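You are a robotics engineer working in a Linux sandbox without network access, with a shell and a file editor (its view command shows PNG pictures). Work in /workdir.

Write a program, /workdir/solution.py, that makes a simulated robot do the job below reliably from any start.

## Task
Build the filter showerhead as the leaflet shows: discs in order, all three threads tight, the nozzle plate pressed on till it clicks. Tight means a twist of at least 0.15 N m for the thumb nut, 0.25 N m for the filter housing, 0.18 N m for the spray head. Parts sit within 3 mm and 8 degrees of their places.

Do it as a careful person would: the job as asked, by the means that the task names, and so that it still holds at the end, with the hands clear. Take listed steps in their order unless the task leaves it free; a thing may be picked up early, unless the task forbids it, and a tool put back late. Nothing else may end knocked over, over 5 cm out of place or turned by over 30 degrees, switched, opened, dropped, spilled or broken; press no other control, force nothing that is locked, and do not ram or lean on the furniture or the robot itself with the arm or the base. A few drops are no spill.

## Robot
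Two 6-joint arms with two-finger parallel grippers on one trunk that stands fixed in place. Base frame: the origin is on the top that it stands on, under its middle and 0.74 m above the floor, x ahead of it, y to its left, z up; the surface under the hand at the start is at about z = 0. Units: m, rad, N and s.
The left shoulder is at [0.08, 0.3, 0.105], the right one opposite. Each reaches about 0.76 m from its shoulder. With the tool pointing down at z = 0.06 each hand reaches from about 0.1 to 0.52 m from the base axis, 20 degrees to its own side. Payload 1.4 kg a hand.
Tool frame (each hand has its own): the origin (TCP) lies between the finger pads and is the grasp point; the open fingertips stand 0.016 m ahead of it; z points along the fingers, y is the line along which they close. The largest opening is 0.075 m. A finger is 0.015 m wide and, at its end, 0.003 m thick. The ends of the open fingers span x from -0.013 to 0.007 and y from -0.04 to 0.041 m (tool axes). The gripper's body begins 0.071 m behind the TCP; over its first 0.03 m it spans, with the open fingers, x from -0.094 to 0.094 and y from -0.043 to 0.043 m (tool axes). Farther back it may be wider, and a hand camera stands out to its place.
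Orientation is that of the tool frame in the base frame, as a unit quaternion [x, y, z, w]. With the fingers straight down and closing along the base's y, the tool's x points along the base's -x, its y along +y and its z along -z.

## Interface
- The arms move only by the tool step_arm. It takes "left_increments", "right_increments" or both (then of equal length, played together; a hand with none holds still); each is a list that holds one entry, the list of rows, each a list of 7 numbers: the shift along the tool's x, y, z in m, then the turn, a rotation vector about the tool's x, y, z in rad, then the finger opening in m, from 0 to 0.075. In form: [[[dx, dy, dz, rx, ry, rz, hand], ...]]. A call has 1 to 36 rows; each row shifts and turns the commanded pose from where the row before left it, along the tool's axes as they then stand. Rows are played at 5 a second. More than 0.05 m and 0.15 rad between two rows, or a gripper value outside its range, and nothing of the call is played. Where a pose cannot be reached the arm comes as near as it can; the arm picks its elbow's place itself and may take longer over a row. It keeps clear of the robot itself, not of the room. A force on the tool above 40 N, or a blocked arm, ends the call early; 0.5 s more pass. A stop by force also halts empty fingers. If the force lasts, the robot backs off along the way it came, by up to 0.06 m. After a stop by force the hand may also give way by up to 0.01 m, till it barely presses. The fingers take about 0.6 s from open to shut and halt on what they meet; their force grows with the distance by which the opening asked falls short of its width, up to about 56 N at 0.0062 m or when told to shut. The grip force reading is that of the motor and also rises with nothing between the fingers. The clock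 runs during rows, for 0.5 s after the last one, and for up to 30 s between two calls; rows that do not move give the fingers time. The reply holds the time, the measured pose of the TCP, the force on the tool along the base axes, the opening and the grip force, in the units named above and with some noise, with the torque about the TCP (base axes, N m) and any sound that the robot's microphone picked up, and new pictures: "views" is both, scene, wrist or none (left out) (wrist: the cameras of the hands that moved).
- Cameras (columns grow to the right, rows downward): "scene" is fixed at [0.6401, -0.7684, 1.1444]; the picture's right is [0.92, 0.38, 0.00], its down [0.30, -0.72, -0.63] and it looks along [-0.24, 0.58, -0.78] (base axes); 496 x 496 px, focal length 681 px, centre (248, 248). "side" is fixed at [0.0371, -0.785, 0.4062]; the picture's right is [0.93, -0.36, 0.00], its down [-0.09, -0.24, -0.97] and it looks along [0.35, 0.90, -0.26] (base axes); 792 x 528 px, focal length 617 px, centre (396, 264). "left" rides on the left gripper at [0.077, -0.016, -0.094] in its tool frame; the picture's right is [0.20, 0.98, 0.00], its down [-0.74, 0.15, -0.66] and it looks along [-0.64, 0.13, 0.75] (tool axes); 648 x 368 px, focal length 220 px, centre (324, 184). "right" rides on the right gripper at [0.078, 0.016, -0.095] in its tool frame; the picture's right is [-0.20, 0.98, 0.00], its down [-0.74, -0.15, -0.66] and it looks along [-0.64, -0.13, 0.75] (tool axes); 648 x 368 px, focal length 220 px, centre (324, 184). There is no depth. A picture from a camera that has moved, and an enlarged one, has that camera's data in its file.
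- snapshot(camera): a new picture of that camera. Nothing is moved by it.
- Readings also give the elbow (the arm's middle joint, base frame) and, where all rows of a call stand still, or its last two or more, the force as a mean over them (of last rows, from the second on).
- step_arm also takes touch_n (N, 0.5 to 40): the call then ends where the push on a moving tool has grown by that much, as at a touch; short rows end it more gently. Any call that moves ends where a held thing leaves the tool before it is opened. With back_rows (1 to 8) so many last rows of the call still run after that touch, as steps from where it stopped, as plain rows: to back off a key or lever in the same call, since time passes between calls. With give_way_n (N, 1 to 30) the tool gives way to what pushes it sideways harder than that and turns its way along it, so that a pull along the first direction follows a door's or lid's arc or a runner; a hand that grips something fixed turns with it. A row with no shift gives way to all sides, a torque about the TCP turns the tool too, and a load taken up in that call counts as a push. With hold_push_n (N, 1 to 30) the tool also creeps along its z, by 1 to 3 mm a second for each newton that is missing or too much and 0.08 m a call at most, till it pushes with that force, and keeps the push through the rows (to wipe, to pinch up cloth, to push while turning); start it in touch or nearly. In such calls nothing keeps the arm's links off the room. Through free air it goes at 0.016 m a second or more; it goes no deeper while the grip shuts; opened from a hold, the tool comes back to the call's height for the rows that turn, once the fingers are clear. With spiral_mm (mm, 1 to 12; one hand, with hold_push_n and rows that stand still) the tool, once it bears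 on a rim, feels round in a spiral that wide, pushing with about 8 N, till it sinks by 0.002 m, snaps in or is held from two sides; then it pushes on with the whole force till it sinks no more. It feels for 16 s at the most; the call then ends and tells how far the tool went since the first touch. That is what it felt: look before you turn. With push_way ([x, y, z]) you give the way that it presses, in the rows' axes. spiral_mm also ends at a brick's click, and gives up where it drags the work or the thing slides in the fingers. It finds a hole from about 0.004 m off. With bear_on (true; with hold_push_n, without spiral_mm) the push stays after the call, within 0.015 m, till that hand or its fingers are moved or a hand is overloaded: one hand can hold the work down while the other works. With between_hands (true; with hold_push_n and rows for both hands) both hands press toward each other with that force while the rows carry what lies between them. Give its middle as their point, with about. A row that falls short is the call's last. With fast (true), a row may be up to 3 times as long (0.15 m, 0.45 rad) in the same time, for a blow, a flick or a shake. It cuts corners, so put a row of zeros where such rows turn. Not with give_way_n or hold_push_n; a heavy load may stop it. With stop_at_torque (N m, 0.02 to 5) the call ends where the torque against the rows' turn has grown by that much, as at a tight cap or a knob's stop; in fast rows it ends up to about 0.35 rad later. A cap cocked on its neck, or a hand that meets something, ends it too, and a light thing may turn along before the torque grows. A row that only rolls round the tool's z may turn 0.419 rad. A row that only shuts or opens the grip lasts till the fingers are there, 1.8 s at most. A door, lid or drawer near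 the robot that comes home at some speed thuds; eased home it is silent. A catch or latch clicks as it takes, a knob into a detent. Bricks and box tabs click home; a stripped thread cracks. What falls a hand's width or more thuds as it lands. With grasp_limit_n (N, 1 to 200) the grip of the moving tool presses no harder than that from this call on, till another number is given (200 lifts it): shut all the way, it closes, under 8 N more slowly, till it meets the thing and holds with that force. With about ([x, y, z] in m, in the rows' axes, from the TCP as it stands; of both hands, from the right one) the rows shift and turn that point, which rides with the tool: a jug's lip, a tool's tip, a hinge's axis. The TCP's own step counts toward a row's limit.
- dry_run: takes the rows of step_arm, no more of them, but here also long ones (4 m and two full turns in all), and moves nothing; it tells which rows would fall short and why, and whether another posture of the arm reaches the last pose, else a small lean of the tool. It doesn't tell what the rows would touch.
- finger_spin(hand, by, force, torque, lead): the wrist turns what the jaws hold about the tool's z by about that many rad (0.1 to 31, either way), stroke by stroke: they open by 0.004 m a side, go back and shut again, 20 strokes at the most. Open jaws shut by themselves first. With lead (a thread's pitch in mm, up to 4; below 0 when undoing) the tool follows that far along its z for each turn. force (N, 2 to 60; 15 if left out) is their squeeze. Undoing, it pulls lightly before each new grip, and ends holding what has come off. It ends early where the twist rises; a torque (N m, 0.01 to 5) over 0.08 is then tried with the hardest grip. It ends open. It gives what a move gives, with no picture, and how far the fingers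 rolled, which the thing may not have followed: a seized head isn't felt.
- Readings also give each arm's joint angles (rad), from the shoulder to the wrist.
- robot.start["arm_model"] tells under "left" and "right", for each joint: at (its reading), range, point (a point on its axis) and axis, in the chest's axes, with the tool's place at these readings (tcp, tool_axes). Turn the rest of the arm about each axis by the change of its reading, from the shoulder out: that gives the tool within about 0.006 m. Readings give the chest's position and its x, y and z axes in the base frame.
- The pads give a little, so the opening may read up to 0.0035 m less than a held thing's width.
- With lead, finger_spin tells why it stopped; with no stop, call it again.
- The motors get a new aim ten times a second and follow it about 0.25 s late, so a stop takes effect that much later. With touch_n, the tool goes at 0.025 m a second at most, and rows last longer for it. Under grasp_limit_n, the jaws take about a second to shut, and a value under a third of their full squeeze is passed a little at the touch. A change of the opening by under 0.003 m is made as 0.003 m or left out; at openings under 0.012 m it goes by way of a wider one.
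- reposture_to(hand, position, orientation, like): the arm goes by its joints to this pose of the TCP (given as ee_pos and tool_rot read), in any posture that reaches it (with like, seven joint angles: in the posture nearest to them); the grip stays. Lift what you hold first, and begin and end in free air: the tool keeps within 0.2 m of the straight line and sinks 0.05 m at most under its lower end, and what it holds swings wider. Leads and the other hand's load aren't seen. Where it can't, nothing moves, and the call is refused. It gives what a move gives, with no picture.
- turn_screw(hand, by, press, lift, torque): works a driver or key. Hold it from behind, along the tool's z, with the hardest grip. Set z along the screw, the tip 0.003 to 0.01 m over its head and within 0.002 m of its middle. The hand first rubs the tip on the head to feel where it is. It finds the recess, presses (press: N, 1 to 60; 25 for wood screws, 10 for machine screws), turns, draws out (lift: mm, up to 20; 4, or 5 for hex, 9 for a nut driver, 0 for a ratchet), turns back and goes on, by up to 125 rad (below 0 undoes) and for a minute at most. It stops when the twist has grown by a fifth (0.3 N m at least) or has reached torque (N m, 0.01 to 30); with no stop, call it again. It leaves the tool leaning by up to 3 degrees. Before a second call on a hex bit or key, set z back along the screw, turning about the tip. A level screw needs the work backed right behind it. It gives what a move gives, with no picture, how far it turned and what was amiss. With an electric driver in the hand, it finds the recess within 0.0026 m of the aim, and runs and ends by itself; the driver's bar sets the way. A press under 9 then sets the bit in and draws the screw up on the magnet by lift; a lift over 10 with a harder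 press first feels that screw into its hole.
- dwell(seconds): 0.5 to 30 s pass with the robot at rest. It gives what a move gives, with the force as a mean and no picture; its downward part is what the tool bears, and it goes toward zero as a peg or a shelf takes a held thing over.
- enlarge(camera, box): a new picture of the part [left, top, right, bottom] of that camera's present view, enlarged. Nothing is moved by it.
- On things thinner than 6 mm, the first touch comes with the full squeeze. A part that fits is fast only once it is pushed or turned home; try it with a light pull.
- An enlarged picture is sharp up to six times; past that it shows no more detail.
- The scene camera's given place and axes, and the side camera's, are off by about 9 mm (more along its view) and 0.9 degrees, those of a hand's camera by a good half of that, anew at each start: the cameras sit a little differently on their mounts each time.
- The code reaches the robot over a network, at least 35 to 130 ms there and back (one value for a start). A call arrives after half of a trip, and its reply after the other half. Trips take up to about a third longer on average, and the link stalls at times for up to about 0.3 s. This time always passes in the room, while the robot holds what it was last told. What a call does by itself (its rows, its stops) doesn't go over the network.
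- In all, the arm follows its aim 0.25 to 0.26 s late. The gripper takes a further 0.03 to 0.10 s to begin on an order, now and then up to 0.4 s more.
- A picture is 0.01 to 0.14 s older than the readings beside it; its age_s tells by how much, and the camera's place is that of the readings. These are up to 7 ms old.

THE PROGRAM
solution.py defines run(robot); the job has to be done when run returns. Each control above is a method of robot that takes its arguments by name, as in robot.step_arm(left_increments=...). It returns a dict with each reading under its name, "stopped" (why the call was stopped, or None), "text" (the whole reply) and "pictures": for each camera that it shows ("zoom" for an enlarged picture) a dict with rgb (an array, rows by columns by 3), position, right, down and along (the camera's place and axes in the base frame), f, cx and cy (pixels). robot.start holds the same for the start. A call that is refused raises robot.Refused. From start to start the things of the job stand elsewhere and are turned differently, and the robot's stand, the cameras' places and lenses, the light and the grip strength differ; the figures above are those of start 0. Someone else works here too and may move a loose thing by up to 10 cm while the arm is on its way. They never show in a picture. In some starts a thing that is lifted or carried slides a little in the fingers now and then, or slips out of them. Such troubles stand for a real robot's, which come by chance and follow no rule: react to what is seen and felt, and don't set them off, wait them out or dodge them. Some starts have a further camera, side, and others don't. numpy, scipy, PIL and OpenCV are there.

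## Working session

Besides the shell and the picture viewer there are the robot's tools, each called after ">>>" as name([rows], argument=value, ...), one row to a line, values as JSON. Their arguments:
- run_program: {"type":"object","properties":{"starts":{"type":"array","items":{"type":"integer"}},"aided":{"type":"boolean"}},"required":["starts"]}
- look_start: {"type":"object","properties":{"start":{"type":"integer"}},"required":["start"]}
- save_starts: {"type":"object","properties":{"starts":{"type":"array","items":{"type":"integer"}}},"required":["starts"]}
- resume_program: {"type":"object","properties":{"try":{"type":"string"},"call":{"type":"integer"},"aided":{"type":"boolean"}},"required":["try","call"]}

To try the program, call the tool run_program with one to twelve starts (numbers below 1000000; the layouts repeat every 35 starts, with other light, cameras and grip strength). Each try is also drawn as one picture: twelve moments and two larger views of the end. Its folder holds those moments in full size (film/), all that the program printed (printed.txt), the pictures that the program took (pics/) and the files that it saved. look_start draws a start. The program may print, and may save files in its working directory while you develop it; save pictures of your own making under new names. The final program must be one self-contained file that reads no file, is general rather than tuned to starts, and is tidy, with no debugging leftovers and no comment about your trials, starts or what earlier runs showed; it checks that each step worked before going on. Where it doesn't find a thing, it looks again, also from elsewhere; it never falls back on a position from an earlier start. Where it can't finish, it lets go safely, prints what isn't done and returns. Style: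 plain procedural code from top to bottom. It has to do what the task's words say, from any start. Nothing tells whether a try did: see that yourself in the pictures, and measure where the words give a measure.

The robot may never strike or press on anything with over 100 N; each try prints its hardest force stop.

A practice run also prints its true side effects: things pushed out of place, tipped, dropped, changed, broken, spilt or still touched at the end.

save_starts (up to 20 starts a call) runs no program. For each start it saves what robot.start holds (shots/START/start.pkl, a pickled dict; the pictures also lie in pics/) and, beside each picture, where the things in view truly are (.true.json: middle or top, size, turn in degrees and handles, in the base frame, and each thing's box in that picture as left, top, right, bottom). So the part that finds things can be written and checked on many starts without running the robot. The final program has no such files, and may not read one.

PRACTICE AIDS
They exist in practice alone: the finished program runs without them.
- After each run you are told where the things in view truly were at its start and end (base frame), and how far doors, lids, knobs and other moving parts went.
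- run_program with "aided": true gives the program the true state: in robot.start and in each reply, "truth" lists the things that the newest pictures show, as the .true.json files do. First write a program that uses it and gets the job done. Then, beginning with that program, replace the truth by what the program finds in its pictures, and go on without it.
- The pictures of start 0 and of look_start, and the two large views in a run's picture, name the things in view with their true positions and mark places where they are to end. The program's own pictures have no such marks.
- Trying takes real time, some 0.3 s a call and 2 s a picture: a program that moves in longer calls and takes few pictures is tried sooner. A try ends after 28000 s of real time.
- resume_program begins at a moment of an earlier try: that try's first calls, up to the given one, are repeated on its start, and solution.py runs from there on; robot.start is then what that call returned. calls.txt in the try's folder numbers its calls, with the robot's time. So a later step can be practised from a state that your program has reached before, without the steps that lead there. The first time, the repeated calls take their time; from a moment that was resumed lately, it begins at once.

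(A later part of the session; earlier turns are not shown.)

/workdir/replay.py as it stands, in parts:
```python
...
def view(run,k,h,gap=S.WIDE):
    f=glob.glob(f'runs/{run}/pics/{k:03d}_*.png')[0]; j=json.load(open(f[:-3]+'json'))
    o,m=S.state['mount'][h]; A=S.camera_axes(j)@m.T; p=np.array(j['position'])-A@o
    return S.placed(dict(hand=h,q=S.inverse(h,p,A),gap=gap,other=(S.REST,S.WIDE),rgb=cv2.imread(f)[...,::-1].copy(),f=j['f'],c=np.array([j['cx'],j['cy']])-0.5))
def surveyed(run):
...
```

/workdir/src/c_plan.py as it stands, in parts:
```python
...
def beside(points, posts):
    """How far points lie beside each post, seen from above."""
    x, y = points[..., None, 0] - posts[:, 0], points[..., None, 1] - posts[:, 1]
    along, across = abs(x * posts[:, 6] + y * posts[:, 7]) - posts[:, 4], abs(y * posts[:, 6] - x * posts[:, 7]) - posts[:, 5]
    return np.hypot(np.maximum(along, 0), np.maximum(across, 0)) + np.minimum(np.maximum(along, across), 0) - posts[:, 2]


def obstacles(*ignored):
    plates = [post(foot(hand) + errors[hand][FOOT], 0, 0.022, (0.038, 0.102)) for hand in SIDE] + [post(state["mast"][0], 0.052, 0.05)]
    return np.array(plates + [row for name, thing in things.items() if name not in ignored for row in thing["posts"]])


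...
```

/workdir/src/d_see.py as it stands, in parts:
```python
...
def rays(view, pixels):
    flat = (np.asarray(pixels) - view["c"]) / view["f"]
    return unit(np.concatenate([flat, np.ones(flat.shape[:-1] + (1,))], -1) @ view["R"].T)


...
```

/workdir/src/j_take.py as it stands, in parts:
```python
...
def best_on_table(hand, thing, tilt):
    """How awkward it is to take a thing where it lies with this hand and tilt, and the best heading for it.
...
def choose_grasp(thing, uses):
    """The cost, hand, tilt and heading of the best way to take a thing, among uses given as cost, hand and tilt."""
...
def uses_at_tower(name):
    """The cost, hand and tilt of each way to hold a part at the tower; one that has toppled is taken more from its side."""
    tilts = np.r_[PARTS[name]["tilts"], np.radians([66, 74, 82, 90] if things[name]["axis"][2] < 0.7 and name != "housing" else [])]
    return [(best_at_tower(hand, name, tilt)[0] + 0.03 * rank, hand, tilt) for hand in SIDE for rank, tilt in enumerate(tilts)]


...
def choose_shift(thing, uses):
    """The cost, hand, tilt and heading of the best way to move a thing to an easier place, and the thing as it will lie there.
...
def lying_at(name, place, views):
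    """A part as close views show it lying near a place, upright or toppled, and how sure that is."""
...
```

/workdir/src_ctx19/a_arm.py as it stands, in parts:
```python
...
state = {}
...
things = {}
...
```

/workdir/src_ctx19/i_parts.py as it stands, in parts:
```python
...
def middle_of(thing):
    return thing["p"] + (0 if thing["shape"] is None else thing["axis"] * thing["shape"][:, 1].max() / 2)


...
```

>>> run_program(starts=[1474,1480,1486,1492,1498,1504])

```text
start 1474: the program ran to its end; ended at 2527 s after 1557 calls; force stops 0; side effects: none; picture: runs/113_start1474/film.png
truly, at the start (base frame, m): housing seal middle [0.34, -0.215, 0.02], turned -90.0 degrees; mesh screen middle [0.211, -0.059, 0.004], turned 176.0 degrees; copper filter disc middle [0.141, 0.086, 0.007], turned 41.0 degrees; calcium filter disc middle [0.319, -0.014, 0.007], turned -157.0 degrees; carbon filter disc middle [0.422, 0.171, 0.007], turned 87.0 degrees; clay filter disc middle [0.219, 0.269, 0.007], turned -37.0 degrees; zeolite filter disc middle [0.42, 0.318, 0.007], turned 56.0 degrees; mesh screen middle [0.5, 0.087, 0.004], turned -38.0 degrees; flow limiter middle [0.578, -0.352, 0.01], turned 149.0 degrees; rubber washer middle [0.34, -0.28, 0.02], turned -90.0 degrees; thumb nut middle [0.309, 0.197, 0.007], turned 23.0 degrees; filter housing middle [0.554, -0.449, 0.029], turned -12.0 degrees; spray head middle [0.518, -0.053, 0.031], turned 68.0 degrees; nozzle plate middle [0.223, -0.153, 0.007], turned 92.0 degrees; leaflet middle [0.679, 0.232, 0.133], turned -89.0 degrees
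truly, at the end (base frame, m): housing seal middle [0.41, -0.051, 0.063], turned -58.0 degrees; mesh screen middle [0.41, -0.05, 0.151], turned 141.0 degrees; copper filter disc middle [0.411, -0.05, 0.088], turned -9.0 degrees; calcium filter disc middle [0.411, -0.05, 0.101], turned 179.0 degrees; carbon filter disc middle [0.409, -0.05, 0.114], turned -52.0 degrees; clay filter disc middle [0.41, -0.049, 0.127], turned -152.0 degrees; zeolite filter disc middle [0.41, -0.049, 0.14], turned -86.0 degrees; mesh screen middle [0.411, -0.05, 0.078], turned -36.0 degrees; thumb nut middle [0.41, -0.05, 0.161], turned -68.0 degrees; filter housing middle [0.41, -0.05, 0.131], turned 125.0 degrees; spray head middle [0.41, -0.05, 0.214], turned 6.0 degrees; nozzle plate middle [0.41, -0.05, 0.243], turned 50.0 degrees
The washer does not sit in its place yet.

start 1480: the program ran to its end; ended at 1971 s after 1169 calls; force stops 0; side effects: none; picture: runs/113_start1480/film.png
truly, at the start (base frame, m): housing seal middle [0.124, -0.004, 0.02], turned -135.0 degrees; mesh screen middle [0.393, 0.046, 0.004], turned -169.0 degrees; copper filter disc middle [0.545, 0.311, 0.007], turned -61.0 degrees; calcium filter disc middle [0.381, 0.14, 0.007], turned 137.0 degrees; carbon filter disc middle [0.311, 0.348, 0.007], turned -86.0 degrees; clay filter disc middle [0.276, 0.18, 0.007], turned 57.0 degrees; zeolite filter disc middle [0.245, 0.305, 0.007], turned 122.0 degrees; mesh screen middle [0.629, 0.184, 0.004], turned -158.0 degrees; flow limiter middle [0.183, 0.203, 0.01], turned -71.0 degrees; rubber washer middle [0.078, -0.049, 0.02], turned -135.0 degrees; thumb nut middle [0.437, 0.165, 0.007], turned -60.0 degrees; filter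 housing middle [0.298, -0.256, 0.029], turned 57.0 degrees; spray head middle [0.297, -0.091, 0.031], turned -119.0 degrees; nozzle plate middle [0.112, 0.153, 0.007], turned 135.0 degrees; leaflet middle [0.669, 0.012, 0.133], turned -135.0 degrees; masking tape middle [0.12, -0.559, 0.013], turned -140.0 degrees
truly, at the end (base frame, m): housing seal middle [0.289, 0.063, 0.063], turned 152.0 degrees; mesh screen middle [0.29, 0.064, 0.078], turned 155.0 degrees; copper filter disc middle [0.29, 0.064, 0.088], turned -139.0 degrees; calcium filter disc middle [0.29, 0.064, 0.101], turned 142.0 degrees; carbon filter disc middle [0.29, 0.063, 0.114], turned -149.0 degrees; clay filter disc middle [0.29, 0.063, 0.127], turned 35.0 degrees; zeolite filter disc middle [0.29, 0.063, 0.14], turned 149.0 degrees; mesh screen middle [0.29, 0.063, 0.151], turned -173.0 degrees; flow limiter middle [0.29, 0.064, 0.195], turned -86.0 degrees; rubber washer middle [0.29, 0.063, 0.199], turned 130.0 degrees; thumb nut middle [0.29, 0.064, 0.161], turned -140.0 degrees; filter housing middle [0.29, 0.064, 0.131], turned -120.0 degrees; spray head middle [0.29, 0.064, 0.214], turned -112.0 degrees; nozzle plate middle [0.29, 0.064, 0.243], turned 70.0 degrees; masking tape middle [0.12, -0.559, 0.013], turned -140.0 degrees

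start 1486: the program ran to its end; ended at 3229 s after 1959 calls; force stops 0; side effects: none; picture: runs/113_start1486/film.png
truly, at the start (base frame, m): housing seal middle [0.23, -0.039, 0.02], turned -135.0 degrees; mesh screen middle [0.33, 0.105, 0.004], turned 95.0 degrees; copper filter disc middle [0.488, 0.123, 0.007], turned -64.0 degrees; calcium filter disc middle [0.516, 0.287, 0.007], turned -72.0 degrees; carbon filter disc middle [0.432, 0.189, 0.007], turned 23.0 degrees; clay filter disc middle [0.555, 0.071, 0.007], turned 90.0 degrees; zeolite filter disc middle [0.479, -0.101, 0.007], turned 44.0 degrees; mesh screen middle [0.596, 0.182, 0.004], turned 154.0 degrees; flow limiter middle [0.396, -0.188, 0.01], turned -65.0 degrees; rubber washer middle [0.184, -0.085, 0.02], turned -135.0 degrees; thumb nut middle [0.586, 0.335, 0.007], turned 172.0 degrees; filter housing middle [0.332, -0.091, 0.029], turned -9.0 degrees; spray head middle [0.289, -0.186, 0.031], turned -117.0 degrees; nozzle plate middle [0.153, -0.216, 0.007], turned -16.0 degrees; leaflet middle [0.745, -0.039, 0.133], turned -136.0 degrees
truly, at the end (base frame, m): housing seal middle [0.396, 0.029, 0.063], turned -132.0 degrees; mesh screen middle [0.397, 0.028, 0.151], turned 102.0 degrees; copper filter disc middle [0.396, 0.028, 0.088], turned -76.0 degrees; calcium filter disc middle [0.397, 0.028, 0.101], turned -103.0 degrees; carbon filter disc middle [0.396, 0.028, 0.114], turned 5.0 degrees; clay filter disc middle [0.396, 0.028, 0.127], turned 77.0 degrees; zeolite filter disc middle [0.397, 0.028, 0.14], turned 44.0 degrees; mesh screen middle [0.397, 0.028, 0.078], turned 151.0 degrees; flow limiter middle [0.396, -0.188, 0.01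], turned -65.0 degrees; rubber washer middle [0.184, -0.085, 0.02], turned -135.0 degrees; thumb nut middle [0.54, 0.63, 0.013], turned 110.0 degrees; filter housing middle [0.332, -0.091, 0.029], turned -9.0 degrees; spray head middle [0.289, -0.186, 0.031], turned -117.0 degrees; nozzle plate middle [0.153, -0.216, 0.007], turned -16.0 degrees; masking tape middle [0.226, -0.594, 0.013], turned -140.0 degrees
A mishap: the thumb nut slipped out of the fingers.
A mishap: the thumb nut could not be picked up.
A mishap: the thumb nut could not be picked up.
A mishap: the thumb nut could not be picked up.
A mishap: the thumb nut could not be picked up.
A mishap: the thumb nut could not be picked up.
A mishap: the thumb nut could not be picked up.
Stopped: the thumb nut could not be fitted. Not done: thumb nut, housing, flow limiter, washer, spray head, nozzle plate.

start 1492: the program ran to its end; ended at 2878 s after 1692 calls; force stops 0; side effects: none; picture: runs/113_start1492/film.png
truly, at the start (base frame, m): housing seal middle [0.29, -0.165, 0.02], turned -90.0 degrees; mesh screen middle [0.37, 0.136, 0.004], turned 70.0 degrees; copper filter disc middle [0.267, 0.157, 0.007], turned -20.0 degrees; calcium filter disc middle [0.303, 0.235, 0.007], turned -49.0 degrees; carbon filter disc middle [0.471, -0.046, 0.007], turned -55.0 degrees; clay filter disc middle [0.33, 0.321, 0.007], turned -141.0 degrees; zeolite filter disc middle [0.482, 0.215, 0.007], turned 109.0 degrees; mesh screen middle [0.46, 0.131, 0.004], turned 41.0 degrees; flow limiter middle [0.537, -0.054, 0.01], turned 75.0 degrees; thumb nut middle [0.249, -0.015, 0.007], turned -114.0 degrees; filter housing middle [0.508, -0.423, 0.029], turned -59.0 degrees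; spray head middle [0.37, -0.405, 0.031], turned 143.0 degrees; nozzle plate middle [0.529, -0.236, 0.007], turned -1.0 degrees; leaflet middle [0.659, 0.214, 0.133], turned -92.0 degrees; masking tape middle [0.68, -0.56, 0.013], turned -95.0 degrees
truly, at the end (base frame, m): housing seal middle [0.36, -0.001, 0.063], turned -50.0 degrees; mesh screen middle [0.361, 0.0, 0.078], turned 65.0 degrees; copper filter disc middle [0.361, 0.0, 0.088], turned -20.0 degrees; calcium filter disc middle [0.361, 0.0, 0.101], turned -79.0 degrees; carbon filter disc middle [0.361, 0.0, 0.114], turned -20.0 degrees; clay filter disc middle [0.36, -0.001, 0.127], turned 168.0 degrees; zeolite filter disc middle [0.36, -0.001, 0.14], turned 76.0 degrees; mesh screen middle [0.36, -0.001, 0.151], turned 22.0 degrees; flow limiter middle [0.359, 0.0, 0.195], turned 86.0 degrees; rubber washer middle [0.36, 0.0, 0.198], turned -39.0 degrees; thumb nut middle [0.36, 0.0, 0.161], turned -98.0 degrees; filter housing middle [0.36, 0.0, 0.131], turned 150.0 degrees; spray head middle [0.36, 0.0, 0.214], turned 76.0 degrees; nozzle plate middle [0.36, 0.0, 0.243], turned 35.0 degrees; leaflet middle [0.659, 0.214, 0.133], turned -92.0 degrees
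A mishap: the spray head slipped out of the fingers.
A mishap: the spray head slipped out of the fingers.

start 1498: the program ran to its end; ended at 2304 s after 1386 calls; force stops 0; side effects: none; picture: runs/113_start1498/film.png
truly, at the start (base frame, m): housing seal middle [0.23, -0.039, 0.02], turned -135.0 degrees; mesh screen middle [0.241, 0.122, 0.004], turned -141.0 degrees; copper filter disc middle [0.322, 0.178, 0.007], turned -178.0 degrees; calcium filter disc middle [0.527, 0.224, 0.007], turned -139.0 degrees; carbon filter disc middle [0.476, 0.122, 0.007], turned 109.0 degrees; clay filter disc middle [0.592, 0.115, 0.007], turned 102.0 degrees; zeolite filter disc middle [0.565, 0.323, 0.007], turned 159.0 degrees; mesh screen middle [0.603, 0.248, 0.004], turned 140.0 degrees; flow limiter middle [0.426, -0.148, 0.01], turned 145.0 degrees; rubber washer middle [0.184, -0.085, 0.02], turned -135.0 degrees; thumb nut middle [0.485, -0.131, 0.007], turned -179.0 degrees; filter housing middle [0.36, -0.228, 0.029], turned -146.0 degrees; spray head middle [0.309, 0.046, 0.031], turned -64.0 degrees; nozzle plate middle [0.077, -0.153, 0.007], turned -169.0 degrees; masking tape middle [0.226, -0.594, 0.013], turned -140.0 degrees; leaflet middle [0.741, -0.019, 0.133], turned -132.0 degrees
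truly, at the end (base frame, m): housing seal middle [0.396, 0.028, 0.063], turned -136.0 degrees; mesh screen middle [0.397, 0.028, 0.078], turned -111.0 degrees; copper filter disc middle [0.396, 0.028, 0.088], turned 162.0 degrees; calcium filter disc middle [0.396, 0.028, 0.101], turned -168.0 degrees; carbon filter disc middle [0.396, 0.027, 0.114], turned 98.0 degrees; clay filter disc middle [0.397, 0.028, 0.127], turned 75.0 degrees; zeolite filter disc middle [0.397, 0.028, 0.14], turned 116.0 degrees; mesh screen middle [0.397, 0.029, 0.151], turned 107.0 degrees; flow limiter middle [0.396, 0.028, 0.195], turned 162.0 degrees; rubber washer middle [0.396, 0.028, 0.198], turned -134.0 degrees; thumb nut middle [0.396, 0.028, 0.161], turned -179.0 degrees; filter housing middle [0.396, 0.028, 0.131], turned -104.0 degrees; spray head middle [0.396, 0.028, 0.214], turned -96.0 degrees; nozzle plate middle [0.396, 0.028, 0.243], turned -1.0 degrees; masking tape middle [0.226, -0.594, 0.013], turned -140.0 degrees
A mishap: the housing slipped out of the fingers.
A mishap: the washer slipped out of the fingers.
A mishap: the nozzle plate slipped out of the fingers.

start 1504: the program ran to its end; ended at 2072 s after 1242 calls; force stops 0; side effects: none; picture: runs/113_start1504/film.png
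truly, at the start (base frame, m): housing seal middle [0.29, -0.165, 0.02], turned -90.0 degrees; mesh screen middle [0.454, 0.038, 0.004], turned 115.0 degrees; copper filter disc middle [0.283, 0.384, 0.007], turned 23.0 degrees; calcium filter disc middle [0.208, 0.109, 0.007], turned -119.0 degrees; carbon filter disc middle [0.365, -0.111, 0.007], turned -59.0 degrees; clay filter disc middle [0.384, 0.137, 0.007], turned -176.0 degrees; zeolite filter disc middle [0.458, 0.219, 0.007], turned -125.0 degrees; mesh screen middle [0.584, -0.025, 0.004], turned -103.0 degrees; flow limiter middle [0.435, -0.022, 0.01], turned 174.0 degrees; rubber washer middle [0.29, -0.23, 0.02], turned -90.0 degrees; thumb nut middle [0.27, 0.176, 0.007], turned 147.0 degrees; filter housing middle [0.354, -0.415, 0.029], turned -178.0 degrees; spray head middle [0.246, 0.018, 0.031], turned -172.0 degrees; nozzle plate middle [0.49, -0.167, 0.007], turned 41.0 degrees; leaflet middle [0.618, 0.275, 0.133], turned -90.0 degrees; masking tape middle [0.68, -0.56, 0.013], turned -95.0 degrees
truly, at the end (base frame, m): housing seal middle [0.36, 0.001, 0.063], turned -30.0 degrees; mesh screen middle [0.36, -0.001, 0.151], turned 161.0 degrees; copper filter disc middle [0.36, -0.001, 0.088], turned -28.0 degrees; calcium filter disc middle [0.36, -0.001, 0.101], turned -95.0 degrees; carbon filter disc middle [0.36, 0.0, 0.114], turned -42.0 degrees; clay filter disc middle [0.36, -0.001, 0.127], turned 159.0 degrees; zeolite filter disc middle [0.36, 0.0, 0.14], turned -163.0 degrees; mesh screen middle [0.361, 0.0, 0.078], turned -87.0 degrees; rubber washer middle [0.36, 0.0, 0.198], turned -33.0 degrees; thumb nut middle [0.36, 0.0, 0.161], turned 130.0 degrees; filter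 housing middle [0.36, 0.0, 0.131], turned 150.0 degrees; spray head middle [0.36, 0.0, 0.214], turned 160.0 degrees; nozzle plate middle [0.36, 0.0, 0.243], turned 70.0 degrees; leaflet middle [0.618, 0.275, 0.133], turned -90.0 degrees
```

```bash
cd /workdir && cat mont.py && ls runs/113_start1486/pics | grep png | sed 's/_.*//' | sort -n | uniq | tail -5 && ls runs/113_start1486/pics | grep -c png && tail -150 runs/113_start1486/calls.txt | cut -c1-150 | head -70; sed -n '/^def best_fit/,/^def carry_pose/p' src/j_take.py
```

```text
import sys,glob,re
from PIL import Image,ImageDraw
def mont(run,lo,n,step=1,w=324,cols=6,out='/tmp/v.png'):
    fs=sorted((int(f.split('/')[-1].split('_')[0]),f) for f in glob.glob(f'runs/{run}/pics/*_zoom.png'))
    fs=[x for x in fs if x[0]>=lo][::step][:n]; h=w*368//648
    o=Image.new('RGB',(w*cols,h*((len(fs)+cols-1)//cols)))
    for i,(k,f) in enumerate(fs):
        im=Image.open(f).convert('RGB').rotate(180).resize((w,h)); ImageDraw.Draw(im).text((2,2),str(k),fill=(255,255,0)); o.paste(im,(w*(i%cols),h*(i//cols)))
    o.save(out)
if __name__=='__main__': mont(sys.argv[1],*map(int,sys.argv[2:5]),out=sys.argv[5])
1997
2020
2022
2025
2027
303
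1810 2968.2 s step_arm
1811 2969.6 s step_arm
1812 2971.7 s step_arm
1813 2971.7 s enlarge
1814 2975.5 s step_arm
1815 2975.5 s enlarge
1816 2979.1 s step_arm
1817 2984.1 s step_arm
1818 2984.2 s enlarge
1819 2987.7 s step_arm
1820 2987.8 s enlarge
1821 2991.8 s step_arm
1822 2995.5 s step_arm
1823 2999.9 s step_arm
1824 3002.3 s step_arm
1825 3003.0 s step_arm
1826 3003.8 s step_arm
1827 3004.6 s step_arm
1828 3005.4 s step_arm
1829 3006.1 s step_arm
1830 3006.9 s step_arm
1831 3007.7 s step_arm
1832 3008.4 s step_arm
1833 3009.2 s step_arm
1834 3012.2 s step_arm
1835 3013.6 s step_arm
1836 3015.0 s step_arm
1837 3017.1 s step_arm
1838 3017.1 s enlarge
1839 3020.8 s step_arm
1840 3020.9 s enlarge
1841 3024.5 s step_arm
1842 3029.5 s step_arm
1843 3029.6 s enlarge
1844 3033.1 s step_arm
1845 3033.2 s enlarge
1846 3037.1 s step_arm
1847 3040.9 s step_arm
1848 3045.3 s step_arm
1849 3047.5 s step_arm
1850 3048.2 s step_arm
1851 3049.0 s step_arm
1852 3049.8 s step_arm
1853 3050.6 s step_arm
1854 3051.4 s step_arm
1855 3052.2 s step_arm
1856 3053.0 s step_arm
1857 3053.7 s step_arm
1858 3054.5 s step_arm
1859 3057.5 s step_arm
1860 3058.8 s step_arm
1861 3060.4 s step_arm
1862 3062.5 s step_arm
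1863 3062.6 s enlarge
1864 3066.3 s step_arm
1865 3066.4 s enlarge
1866 3070.0 s step_arm
1867 3074.9 s step_arm
1868 3075.0 s enlarge
1869 3078.5 s step_arm
1870 3078.6 s enlarge
1871 3082.5 s step_arm
1872 3086.4 s step_arm
1873 3090.8 s step_arm
1874 3093.2 s step_arm
1875 3093.9 s step_arm
1876 3094.7 s step_arm
1877 3095.5 s step_arm
1878 3096.3 s step_arm
1879 3097.1 s step_arm
def best_fit(guesses, views, reach, clear=0.55):
    """The guess that fits the views best once it is refined, and how sure that is; a clear fit ends the search."""
    sure = []
    while len(sure) < len(guesses) and max(sure, default=0) < clear:
        guess = guesses[len(sure)]
        fits = [refine([guess], views, (reach, min(reach, 3), 1.5, 0.7))[0]]
        fits += [refine([dict(guess)], [view], (min(reach, 3), 1.5, 0.7))[0] for view in views if len(views) > 1]
        sure.append(max(np.mean(sorted(fits)[-2:]), max(fits) - 0.2) - 0.02 * bool(sure))
    return guesses[np.argmax(sure)], max(sure)


def seen_closely(hand, thing, reach, least):
    """The thing, or its twin, as a close look from this hand shows it; None if it is not within reach (mm) of its place."""
    size, twin = size_of(thing["name"]), TWINS.get(thing["name"])
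    view = close_up(hand, middle_of(thing), max(size * [1, 0.5]) + reach / 1000)
    guesses = [dict(thing, play=(reach / 2000, 0.003, thing["play"][2]))]
    guesses += [dict(guesses[0], p=thing["p"] + farther * unit(thing["p"] - view["p"]),
                     axis=UP if thing["axis"][2] > 0.97 else thing["axis"])
                for farther in (-reach / 2000, 0, reach / 2000)]
    seen, sure = best_fit(guesses, [view], reach)
    if twin:
        other = dict(seen, name=twin, shape=KINDS[twin][1], p=seen["p"] + (size - size_of(twin))[1] * seen["axis"])
        other, fits = best_fit([other], [view], 3)
        seen, sure = (other, fits) if fits > sure + 0.1 else (seen, sure)
    trace("look", view, [seen], f"{seen['name']} {sure:.2f} {np.round((seen['p'] - thing['p']) * 1000, 1)} {np.round(seen['axis'], 2)}", [thing])  # dev
    return seen if sure > least else None


def holding(hand, name):
    span = span_of(name)[0]
    return (span / 5 if name in RINGS else span - 0.007) < width(hand) < span + 0.003


def grip(hand, name, force):
    """Closes the fingers on a part and tells whether they hold it; the hand eases up while their tips drag on the table."""
    fingers(hand, 0, force)
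    send(hand, still(hand, 3))
    for _ in range(5):
        if width(hand) > span_of(name)[0] + 0.003:
            send(hand, rows_to(hand, aim[hand][0] + 0.0012 * UP, aim[hand][1]) + still(hand, 5))
    return holding(hand, name)


def keep_in_hand(hand, thing):
    """Notes how a thing sits in a hand."""
    p, axes = pose(hand)
    held.clear()
    held.update(thing, hand=hand, p=(thing["p"] - p) @ axes, axis=thing["axis"] @ axes)
    radius, height = size_of(thing["name"])
    load[hand] = [(*(held["p"] + along * held["axis"]), radius)
                  for along in np.linspace(min(radius, height / 2), max(height - radius, height / 2), 3)]


def in_hand(hand):
    p, axes = pose(hand)
    thing = dict(held, p=p + axes @ held["p"], axis=axes @ held["axis"])
    return dict(thing, dent=axes[:, 1] * max(0.96 - width(hand) / span_of("washer")[0], 0)) if held["name"] == "washer" else thing


def let_go(hand):
    load[hand] = ()
    fingers(hand, gap_for(held["name"]), step=0.0031)


def stand_by(hand):
    """Takes an empty hand away and opens it, so that its fingers are out of its camera's view."""
    travel(hand, REST)
    fingers(hand, WIDE)


def lift(hand, way, axes):
    """Takes the hand up from the table along a way."""
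    corners = [pose(hand)] + [(point, axes) for point in way[1:2] if point[2] > pose(hand)[0][2]] + [(way[-1], axes)]
    follow(hand, np.vstack([joints_for(hand, *line(a, b, 0.012)) for a, b in zip(corners, corners[1:])]))


def take(name, hand, tilt, heading, least):
    """Picks a part up if its outline fits at least so well at its place and the hand has room; looks for it if it is not there."""
    fingers(hand, gap_for(name))
    p, axes = hold_pose(name, things[name]["p"], things[name]["axis"], heading, tilt)
    way = way_up(hand, name, p, axes) - p
    travel(hand, joints_for(hand, p + way[-1], axes))
    for reach in (12, 5):
        thing = seen_closely(hand, things[name], reach, least)
        if not thing:
            lift(hand, p + way, axes)
            return find_again(name, middle_of(things[name]))
        if thing["name"] != name:
            note(dict(things[thing["name"]], name=name, shape=KINDS[name][1]))
        note(thing)
        if thing["name"] != name or np.isinf(way_costs(hand, name, *hold_pose(name, thing["p"], thing["axis"], heading, tilt)).min()):
            return lift(hand, p + way, axes)
        p, axes = hold_pose(name, thing["p"], thing["axis"], heading, tilt)
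        if reach > 5:
            near = p + (size_of(name)[1] * abs(thing["axis"][2]) / 4 + 0.018) * UP
            glide(hand, near + 0.002 * UP, axes, 0.01)
            settle(hand, near, axes, 0.001, 4)
    sink(hand, p, axes, 0.009)
    say("  at", np.round((pose(hand)[0] - p) * 1000, 1))  # dev
    gripped = grip(hand, name, PARTS[name]["grip"])
    say("  grip", status(hand))  # dev
    at, turned = pose(hand)
    keep_in_hand(hand, dict(thing, p=thing["p"] - ((middle_of(thing) - at) @ turned[:, 1] + span_of(name)[1]) * turned[:, 1]))
    if not gripped:
        let_go(hand)
    lift(hand, p + way, axes)
    if not (gripped and holding(hand, name)):
        let_go(hand)
        find_again(name, middle_of(thing))


def carry_pose(hand, goal, axes=None, axis=UP):
```

View /workdir/runs/113_start1486/film.png

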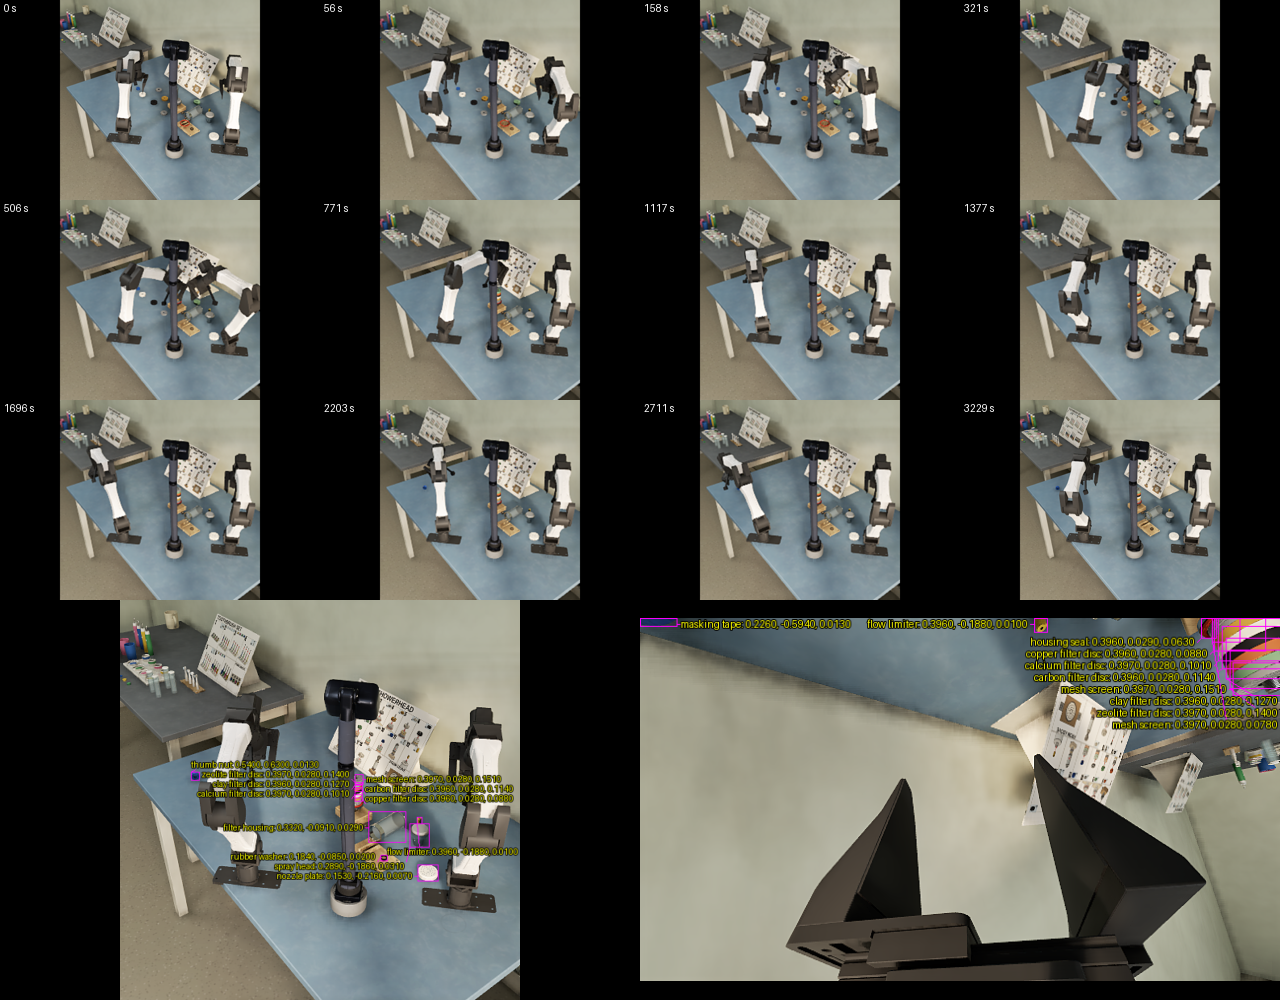

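```bash
cd /workdir && python mont.py 113_start1486 1880 24 1 /tmp/v.png && sed -n '/^def size_of/,/^def choose_grasp/p;/^def uses_at_tower/,/^def choose_shift/p;/^def carry_pose/,/^def nudge/p' src/j_take.py && grep -n "LYING" src/*.py && grep -n "thumb nut" src/*.py
```

```text
def size_of(name):
    """The radius and height of a part."""
    return KINDS[name][1][:, :2].max(0)


def span_of(name):
    """The width of what the fingers close on, and how far its middle lies beside the part's: the seal is taken by its wall."""
    inner, outer = KINDS[name][1][0, 0], size_of(name)[0]
    return (outer - inner, (outer + inner) / 2) if name == "seal" else (2 * outer, 0)


def gap_for(name):
    return min(WIDE, span_of(name)[0] + (0.01 if name == "seal" else 0.016))


def tower_at(height):
    return np.array([*things["stand"]["p"][:2], height])


def hold_pose(name, p, axis, heading, tilt):
    """The tool pose that holds a part whose foot is at p; a tilt of over half a turn comes at it from its foot.

    A ring overhangs its rest, so there the fingers reach lower; they grip higher where the camera would meet the table."""
    tips = -0.001 * (name == "seal") if name in RINGS and 0.012 < p[2] < 0.025 and axis[2] > 0.93 else PARTS[name]["tips"]
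    if tilt > np.pi:
        p, axis, tilt, tips = p + size_of(name)[1] * axis, -axis, tilt - np.pi, 0.006
    if axis[2] > 0.99:
        tips = max(tips, min(0.022 + 0.078 * np.sin(tilt) - 0.121 * np.cos(tilt) - p[2], 0.6 * size_of(name)[1]))
    axes, way = frame(axis) @ tool_axes(heading, tilt), 1 if tilt > -0.5 else -1
    beyond = way * (PARTS[name]["beyond"] + 0.008 * (way * tilt - np.clip(way * tilt, 0.5, 1.05)))
    return p + apply(frame(axis) @ turn(2, heading), [beyond, span_of(name)[1], tips - 0.012 * min(np.sin(tilt), 0)]) - axes @ CORNER, axes


def ways_up(hand, p):
    """Points on a long and on a short way up from the table; far out, they slant toward the arm."""
    out = (p - foot(hand))[..., None, :] * [1, 1, 0]
    slant = np.clip((norm(out)[..., None] - 0.52) / 0.1, 0, 1) * unit(out)
    way = np.c_[[0, 0.02, 0.045, 0.075]] * UP - np.c_[[0, 0, 0.012, 0.03]] * slant
    return p[..., None, None, :] + np.stack([way, 0.55 * way], -3)


def way_costs(hand, name, p, axes):
    return awkwardness(hand, ways_up(hand, p), axes[..., None, None, :, :], obstacles(name), gap_for(name)) + [0, 0.5]


def way_up(hand, name, p, axes):
    return ways_up(hand, p)[way_costs(hand, name, p, axes).argmin()]


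def clear_height(name):
    """The height of a part's foot at which it is well above the tower."""
    return max(PARTS[name]["entry"], 0.168) + 0.02


def around_tower(name):
    """The obstacles for a hand that works on the tower."""
    posts = obstacles(name)
    return posts[(norm(posts[:, :2] - tower_at(0)[:2]) > 0.01) | (posts[:, 4] > 0)]


def heading_costs(hand, name, p, axes, gap):
    """How awkward each heading is for going down the tower; the tool poses are those for height 0."""
    heights = np.linspace(PARTS[name]["seat"], clear_height(name), 4)
    cost = awkwardness(hand, p[:, None] + heights[:, None] * UP, axes[:, None], around_tower(name), gap)
    return cost + 0.2 * abs((HEADINGS - bearing(hand, tower_at(0)) + np.pi) % (2 * np.pi) - np.pi)


def best_at_tower(hand, name, tilt):
    """How awkward it is to put a part on the tower with this hand and tilt, and the best heading for it."""
    cost = heading_costs(hand, name, *hold_pose(name, tower_at(0), UP, HEADINGS, tilt), gap_for(name))
    return cost.min(), HEADINGS[cost.argmin()]


def best_on_table(hand, thing, tilt):
    """How awkward it is to take a thing where it lies with this hand and tilt, and the best heading for it.

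    The washer is squeezed across the flats of its square post, so that the fingertips do not catch the corners."""
    name = thing["name"]
    p, axes = hold_pose(name, thing["p"], thing["axis"], HEADINGS, tilt)
    level = abs(axes[:, 2, 1]) < 0.4
    p, axes, headings = p[level], axes[level], HEADINGS[level]
    cost = way_costs(hand, name, p, axes).min(-1) + 4 * abs(axes[:, 2, 1]) + 0.2 * (tilt < 0)
    cost += 0.4 * out_of_sight(name, middle_of(thing), camera_at(hand, p + 0.02 * UP, axes)[0])
    cost += 0.05 * (1 + unit(axes[:, :2, 0]) @ unit(thing["p"] - foot(hand))[:2])
    cost += 0.15 * (norm((p - axes @ LINKS[5] - foot(hand))[:, :2]) < 0.17)
    cost += sum(0.3 * np.maximum(np.cos(headings - heading), 0) ** 4 for part, heading in tried if part == name)
    if name == "washer" and thing["p"][2] > 0.014 and thing["axis"][2] > 0.93:
        cost += 1.5 * np.sin(2 * (headings - things["board"]["yaw"])) ** 2
    return cost.min(), headings[cost.argmin()]


def choose_grasp(thing, uses):
def uses_at_tower(name):
    """The cost, hand and tilt of each way to hold a part at the tower; one that has toppled is taken more from its side."""
    tilts = np.r_[PARTS[name]["tilts"], np.radians([66, 74, 82, 90] if things[name]["axis"][2] < 0.7 and name != "housing" else [])]
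    return [(best_at_tower(hand, name, tilt)[0] + 0.03 * rank, hand, tilt) for hand in SIDE for rank, tilt in enumerate(tilts)]


def resting(name, place, lean, yaw):
    """A part with its middle over a place, leaning toward a yaw."""
    thing, axis = thing_at(name, np.zeros(6)), turn(2, yaw) @ turn(1, lean) @ UP
    height = ground(place) - (thing["shape"][:, :2] @ [-np.sin(lean), np.cos(lean)]).min()
    thing.update(p=np.r_[place[:2] - axis[:2] * size_of(name)[1] / 2, height], axis=axis)
    return dict(thing, play=(0.005, 0.002, thing["play"][2] or 0.15 * (lean > 0)))


def free_places(name, lean):
    """A part as it would lie at various free places of the table."""
    places = np.stack(np.meshgrid(np.arange(0.2, 0.56, 0.02), np.arange(-0.36, 0.37, 0.02)), -1).reshape(-1, 2)
    room, laid = beside(places, obstacles(name)).min(1) - max(size_of(name) * [1, 0.5]), []
    around = np.c_[places, np.zeros(len(places))][:, None] + hoop(35, 0)
    room[share(state["views"], "odd", around).mean(-1) > 0.45] = 0
    while room.max() > 0.015 and len(laid) < 200:
        place = places[room.argmax()]
        room[norm(places - place) < (0.09 if lean else 0.07)] = 0
        laid += [resting(name, place, lean, yaw) for yaw in np.radians(np.arange(0, 360, 30) if lean else [0])]
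    return laid


def choose_shift(thing, uses):
def carry_pose(hand, goal, axes=None, axis=UP):
    """The tool pose, with about these axes, at which the held part has its foot at the goal and this axis."""
    axes = pose(hand)[1] if axes is None else axes
    lean = np.cross(axes @ held["axis"], axis)
    axes = rot(unit(lean) * np.arcsin(norm(lean))) @ axes
    return goal - axes @ held["p"], axes


def lay_down(hand, laid, tilt):
    """Puts the held part on the table, to lie as given."""
    axes = hold_pose(laid["name"], laid["p"], laid["axis"], best_on_table(hand, laid, tilt)[1], tilt)[1]
    p, axes = carry_pose(hand, laid["p"], axes, laid["axis"])
    way = way_up(hand, laid["name"], p, axes) - p
    travel(hand, joints_for(hand, p + way[-1], axes))
    glide(hand, p + 0.015 * UP, axes)
    sink(hand, p - 0.002 * UP, axes, 0.009)
    let_go(hand)
    note(laid)
    lift(hand, p + way, axes)


def put_aside(hand):
    """Lays the held part on the handiest free place of the table."""
    tilt = np.arctan2(-held["axis"][0], -held["axis"][2])
    places = free_places(held["name"], LYING.get(held["name"], 0) * (abs(tilt) > 1.1 or held["name"] == "housing"))
    ways = [(best_on_table(hand, laid, tilt - less)[0] + 5 * less, less, laid) for laid in places for less in np.arange(0, 0.9, 0.15)]
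    cost, less, laid = min(ways, key=lambda way: way[0], default=(np.inf, 0, None))
    if np.isinf(cost):
        raise Trouble(f"there is no place to lay the {held['name']} down")
    held["axis"] = turn(1, -less) @ held["axis"]
    lay_down(hand, laid, tilt - less)


def hand_over(giver):
    """Passes a part that is held from its foot to the other hand, which takes it crosswise from its top, high over the table."""
    taker, name = OTHER[giver], held["name"]
    across = tool_axes(SIDE[taker] * np.pi / 2, np.pi / 2)
    travel(giver, joints_for(giver, *carry_pose(giver, np.array([0.3, 0.015 * SIDE[giver], 0.42]), across, across[:, 2])))
    thing = in_hand(giver)
    fingers(taker, WIDE)
    travel(taker, joints_for(taker, *hold_pose(name, thing["p"] + 0.065 * thing["axis"], thing["axis"], np.pi / 2, 0)))
    for short, reach in ((0.03, 15), (0, 5)):
        thing = seen_closely(taker, dict(thing, play=(0, 0, 0.1)), reach, 0.4)
        if not thing:
            glide(taker, pose(taker)[0] + 0.05 * across[:, 2], pose(taker)[1])
            raise Trouble(f"the {name} is not seen in the fingers")
        settle(taker, *hold_pose(name, thing["p"] + short * thing["axis"], thing["axis"], np.pi / 2, 0), 0.001, 4)
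    keeper = taker if grip(taker, name, PARTS[name]["grip"]) else giver
    let_go(OTHER[keeper])
    keep_in_hand(keeper, thing)
    p, axes = pose(OTHER[keeper])
    glide(OTHER[keeper], p - 0.08 * axes[:, 2], axes)
    travel(OTHER[keeper], REST)
    return keeper


def nudge(name):
src/j_take.py:33:LYING = {"housing": np.pi / 2, "flow limiter": np.pi / 2, "spray head": 1.27}
src/j_take.py:174:    if thing["name"] in LYING and thing["axis"][2] < 0.7:
src/j_take.py:175:        lean, tilts = (1.78, [224, 227, 230]) if thing["axis"][2] < -0.7 else (LYING[thing["name"]], np.r_[60:131:10, -110:-39:10])
src/j_take.py:324:    places = free_places(held["name"], LYING.get(held["name"], 0) * (abs(tilt) > 1.1 or held["name"] == "housing"))
src/j_take.py:417:        return name not in LYING and axis[2] < 0.2 and axis @ (middle - foot("left" if middle[1] > 0 else "right")) < 0
src/j_take.py:442:    spins = (0, -0.09, 0.09) if name in LYING else (0,)
src/j_take.py:483:            close = looks_at(name, middle_of(resting(name, there, LYING.get(name, 0), 0)), 0.16, max(size_of(name) * [1, 0.5]) + 0.025)
src/j_take.py:500:        upside_down = name not in LYING and things[name]["axis"][2] < -0.7
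src/i_parts.py:28:    "carbon disc": ("carbon", DISC), "thumb nut": ("nut", disc(5.3, 14, 13)),
src/i_parts.py:151:    spot_together(["board", "stand", *TOPS, "thumb nut", "spray head", "nozzle plate"], views)
src/i_parts.py:153:    refine(discs + [things["stand"], things["thumb nut"]], views, (3, 2, 1), arms=True)
src/j_take.py:21:    "thumb nut": fitting(168, 164, 155, 3.5, 1.5, 30, (38, 42, 34, 30)),
src/j_take.py:29:THREADS = {"thumb nut": (0.15, 0.22, 0.039, 200), "housing": (0.25, 0.28, WIDE, 30), "spray head": (0.18, 0.22, WIDE, 30)}
```

View /tmp/v.png

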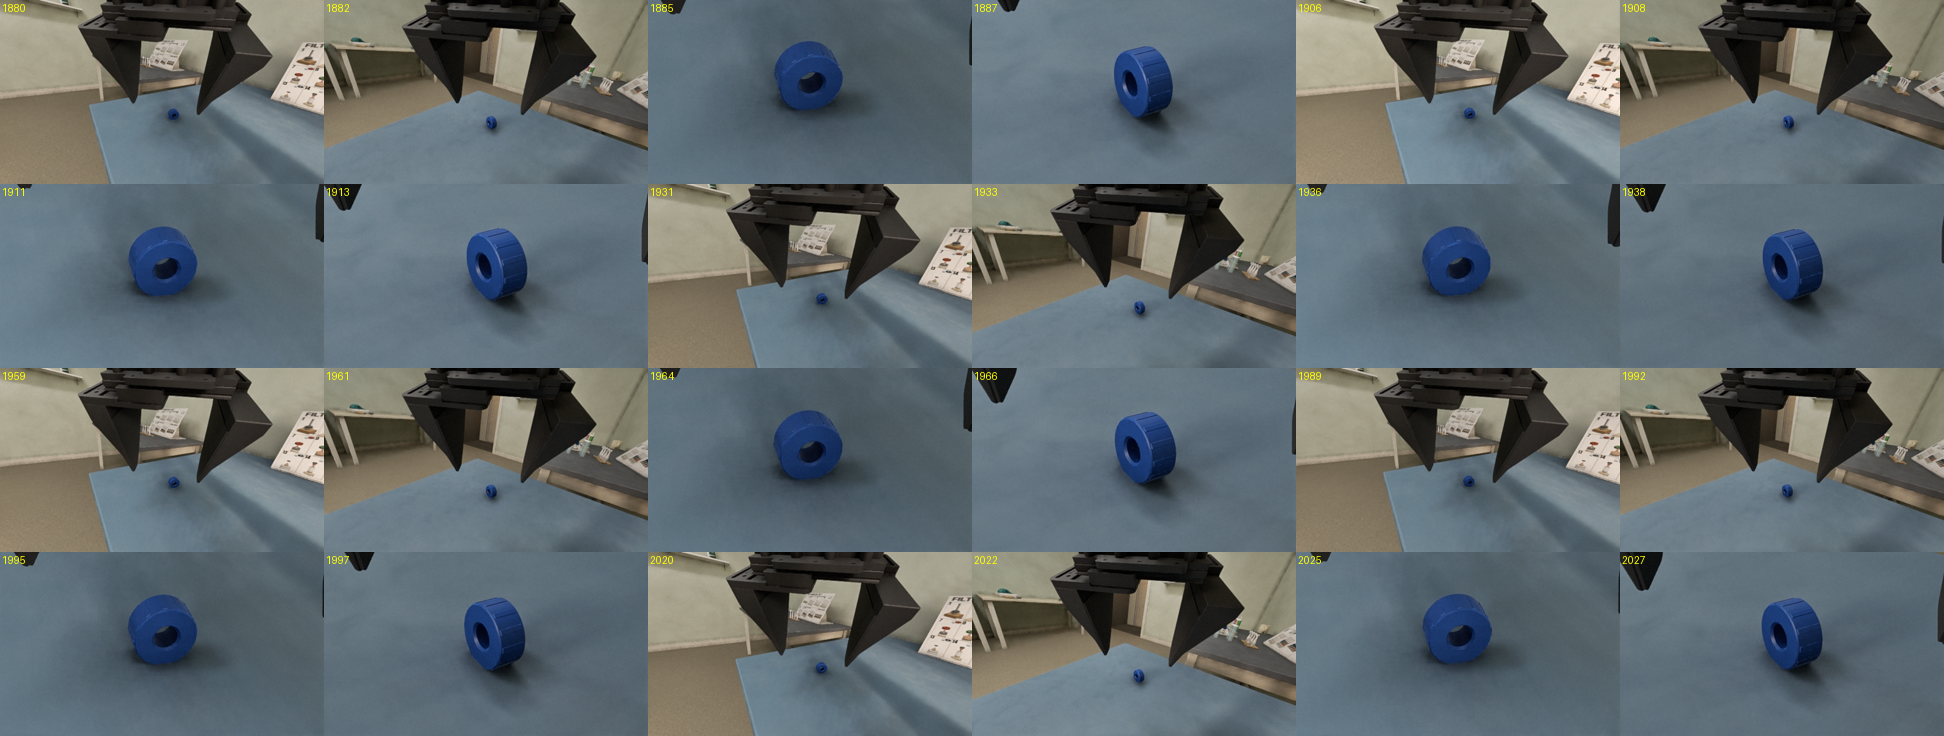

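```bash
cd /workdir && sed -n '/^def awkwardness/,/^def /p;/^def obstacles/,/^def /p' src/*.py; sed -n '/^def reversed_ends/,/^def spun/p' src/j_take.py; cat > /tmp/chk.py <<'E'
import sys,time,glob,os,pickle; sys.path.insert(0,'/workdir')
import numpy as np, solution as S, replay as R
run='113_start1486'; t0=time.time(); R.surveyed(run); print(time.time()-t0)
for ks in ((1885,1887),(1911,1913),(2025,2027)):
    V=[R.view(run,k,'left') for k in ks]
    D=[S.rays(v,[324,184]) for v in V]; place=np.mean([v['p']+d*(0.013-v['p'][2])/d[2] for v,d in zip(V,D)],0)[:2]
    t,s=S.lying_at('thumb nut',place,V); print(ks,S.middle_of(t).round(4),t['axis'].round(2),s)
pickle.dump(t,open('/tmp/nut.pkl','wb'))
for n in list(S.things):
    if 'disc' in n or 'mesh' in n or n=='seal': S.things.pop(n)
S.things['thumb nut']=t
print(S.things.get('wall'))
S.state['views']=[]
S.share=lambda views,what,around: np.zeros(around.shape[:-1])
uses=S.uses_at_tower('thumb nut')
print([(round(c,2),h,round(np.degrees(x))) for c,h,x in uses])
print(S.choose_grasp(t,uses), time.time()-t0)
r=S.choose_shift(t,uses); print(r[:4], r[4] and r[4]['p'], time.time()-t0)
print([(d,float(np.round(S.best_on_table('left',t,np.radians(d))[0],2))) for d in range(-110,140,5)])
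print(S.beside(S.middle_of(t),S.obstacles('thumb nut')).min())
E
timeout 200 python /tmp/chk.py
```

```text
def obstacles(*ignored):
    plates = [post(foot(hand) + errors[hand][FOOT], 0, 0.022, (0.038, 0.102)) for hand in SIDE] + [post(state["mast"][0], 0.052, 0.05)]
    return np.array(plates + [row for name, thing in things.items() if name not in ignored for row in thing["posts"]])


def rooms(hand, q, posts, gap, carried=(), floor=0.0):
def awkwardness(hand, p, axes, posts, gap):
    """How near joint ends and obstacles come along runs of tool poses: 0 if far, over 3 if very near, infinite if they are met."""
    q = joints_for(hand, p, np.broadcast_to(axes, p.shape + (3,)))
    ease = np.zeros(p.shape[:-2] + (3,))
    ease[..., 0] = slack(q).min(-1) / 0.25
    able = ease[..., 0] > 0.04
    if able.any():
        room, tips = rooms(hand, q[able], posts, gap)
        ease[able, 1:] = np.c_[room[..., ~tips].min((-1, -2)) / 0.02, room[..., tips].min((-1, -2)) / 0.008 + 0.2]
    return np.where(ease.min(-1) > 0.04, (np.maximum(1 - ease, 0) ** 2).sum(-1) + 3 * (ease.min(-1) < 0.15), np.inf)


def route(a, b, room):
def reversed_ends(thing, views):
    """Whether a part's top is at the other end from where its outline put it.

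    The plate's top shows its nozzles. Of a part on its edge with two like faces, the one away from the robot counts as the top."""
    name, middle, axis = thing["name"], middle_of(thing), thing["axis"]
    if name != "nozzle plate":
        return name not in LYING and axis[2] < 0.2 and axis @ (middle - foot("left" if middle[1] > 0 else "right")) < 0
    view = max(views, key=lambda view: abs(unit(view["p"] - middle) @ axis))
    facing = np.sign((view["p"] - middle) @ axis)
    face = middle + np.vstack([hoop(radius, 6 * facing, 24) for radius in (5, 7, 9)]) @ frame(axis).T
    say("  nozzles", share([view], "edge", face[None]).mean().round(2))  # dev
    return (share([view], "edge", face[None]).mean() > 0.13) != (facing > 0)


def spun(thing, angle):
93.34831619262695
(1885, 1887) [0.5448 0.6364 0.014 ] [0.94 0.35 0.01] 0.6565046627939398
(1911, 1913) [0.5471 0.6366 0.0141] [0.93 0.37 0.01] 0.6305910554718477
(2025, 2027) [0.5489 0.6353 0.014 ] [ 0.94  0.35 -0.01] 0.64864954852933
{'posts': [(np.float64(1.2154868164363748), np.float64(-0.4741429825235531), 0, 2, 2, 0.5, np.float64(-0.7016604567065006), np.float64(-0.7125114760440179))]}
[(np.float64(0.01), 'left', 38), (np.float64(0.04), 'left', 42), (np.float64(0.07), 'left', 34), (np.float64(0.1), 'left', 30), (np.float64(0.13), 'left', 66), (np.float64(0.16), 'left', 74), (np.float64(0.19), 'left', 82), (np.float64(0.22), 'left', 90), (np.float64(0.01), 'right', 38), (np.float64(0.04), 'right', 42), (np.float64(0.07), 'right', 34), (np.float64(0.21), 'right', 30), (np.float64(0.13), 'right', 66), (np.float64(0.16), 'right', 74), (np.float64(0.19), 'right', 82), (np.float64(0.27), 'right', 90)]
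(inf, None, None, None) 99.08223938941956
(inf, None, None, None) None 99.10217070579529
[(-110, inf), (-105, inf), (-100, inf), (-95, inf), (-90, inf), (-85, inf), (-80, inf), (-75, inf), (-70, inf), (-65, inf), (-60, inf), (-55, inf), (-50, inf), (-45, inf), (-40, inf), (-35, inf), (-30, inf), (-25, inf), (-20, inf), (-15, inf), (-10, inf), (-5, inf), (0, inf), (5, inf), (10, inf), (15, inf), (20, inf), (25, inf), (30, inf), (35, inf), (40, inf), (45, inf), (50, inf), (55, inf), (60, inf), (65, inf), (70, inf), (75, inf), (80, inf), (85, inf), (90, inf), (95, inf), (100, inf), (105, inf), (110, inf), (115, inf), (120, 0.97), (125, 0.04), (130, 0.01), (135, 0.03)]
0.5047343030800501
```

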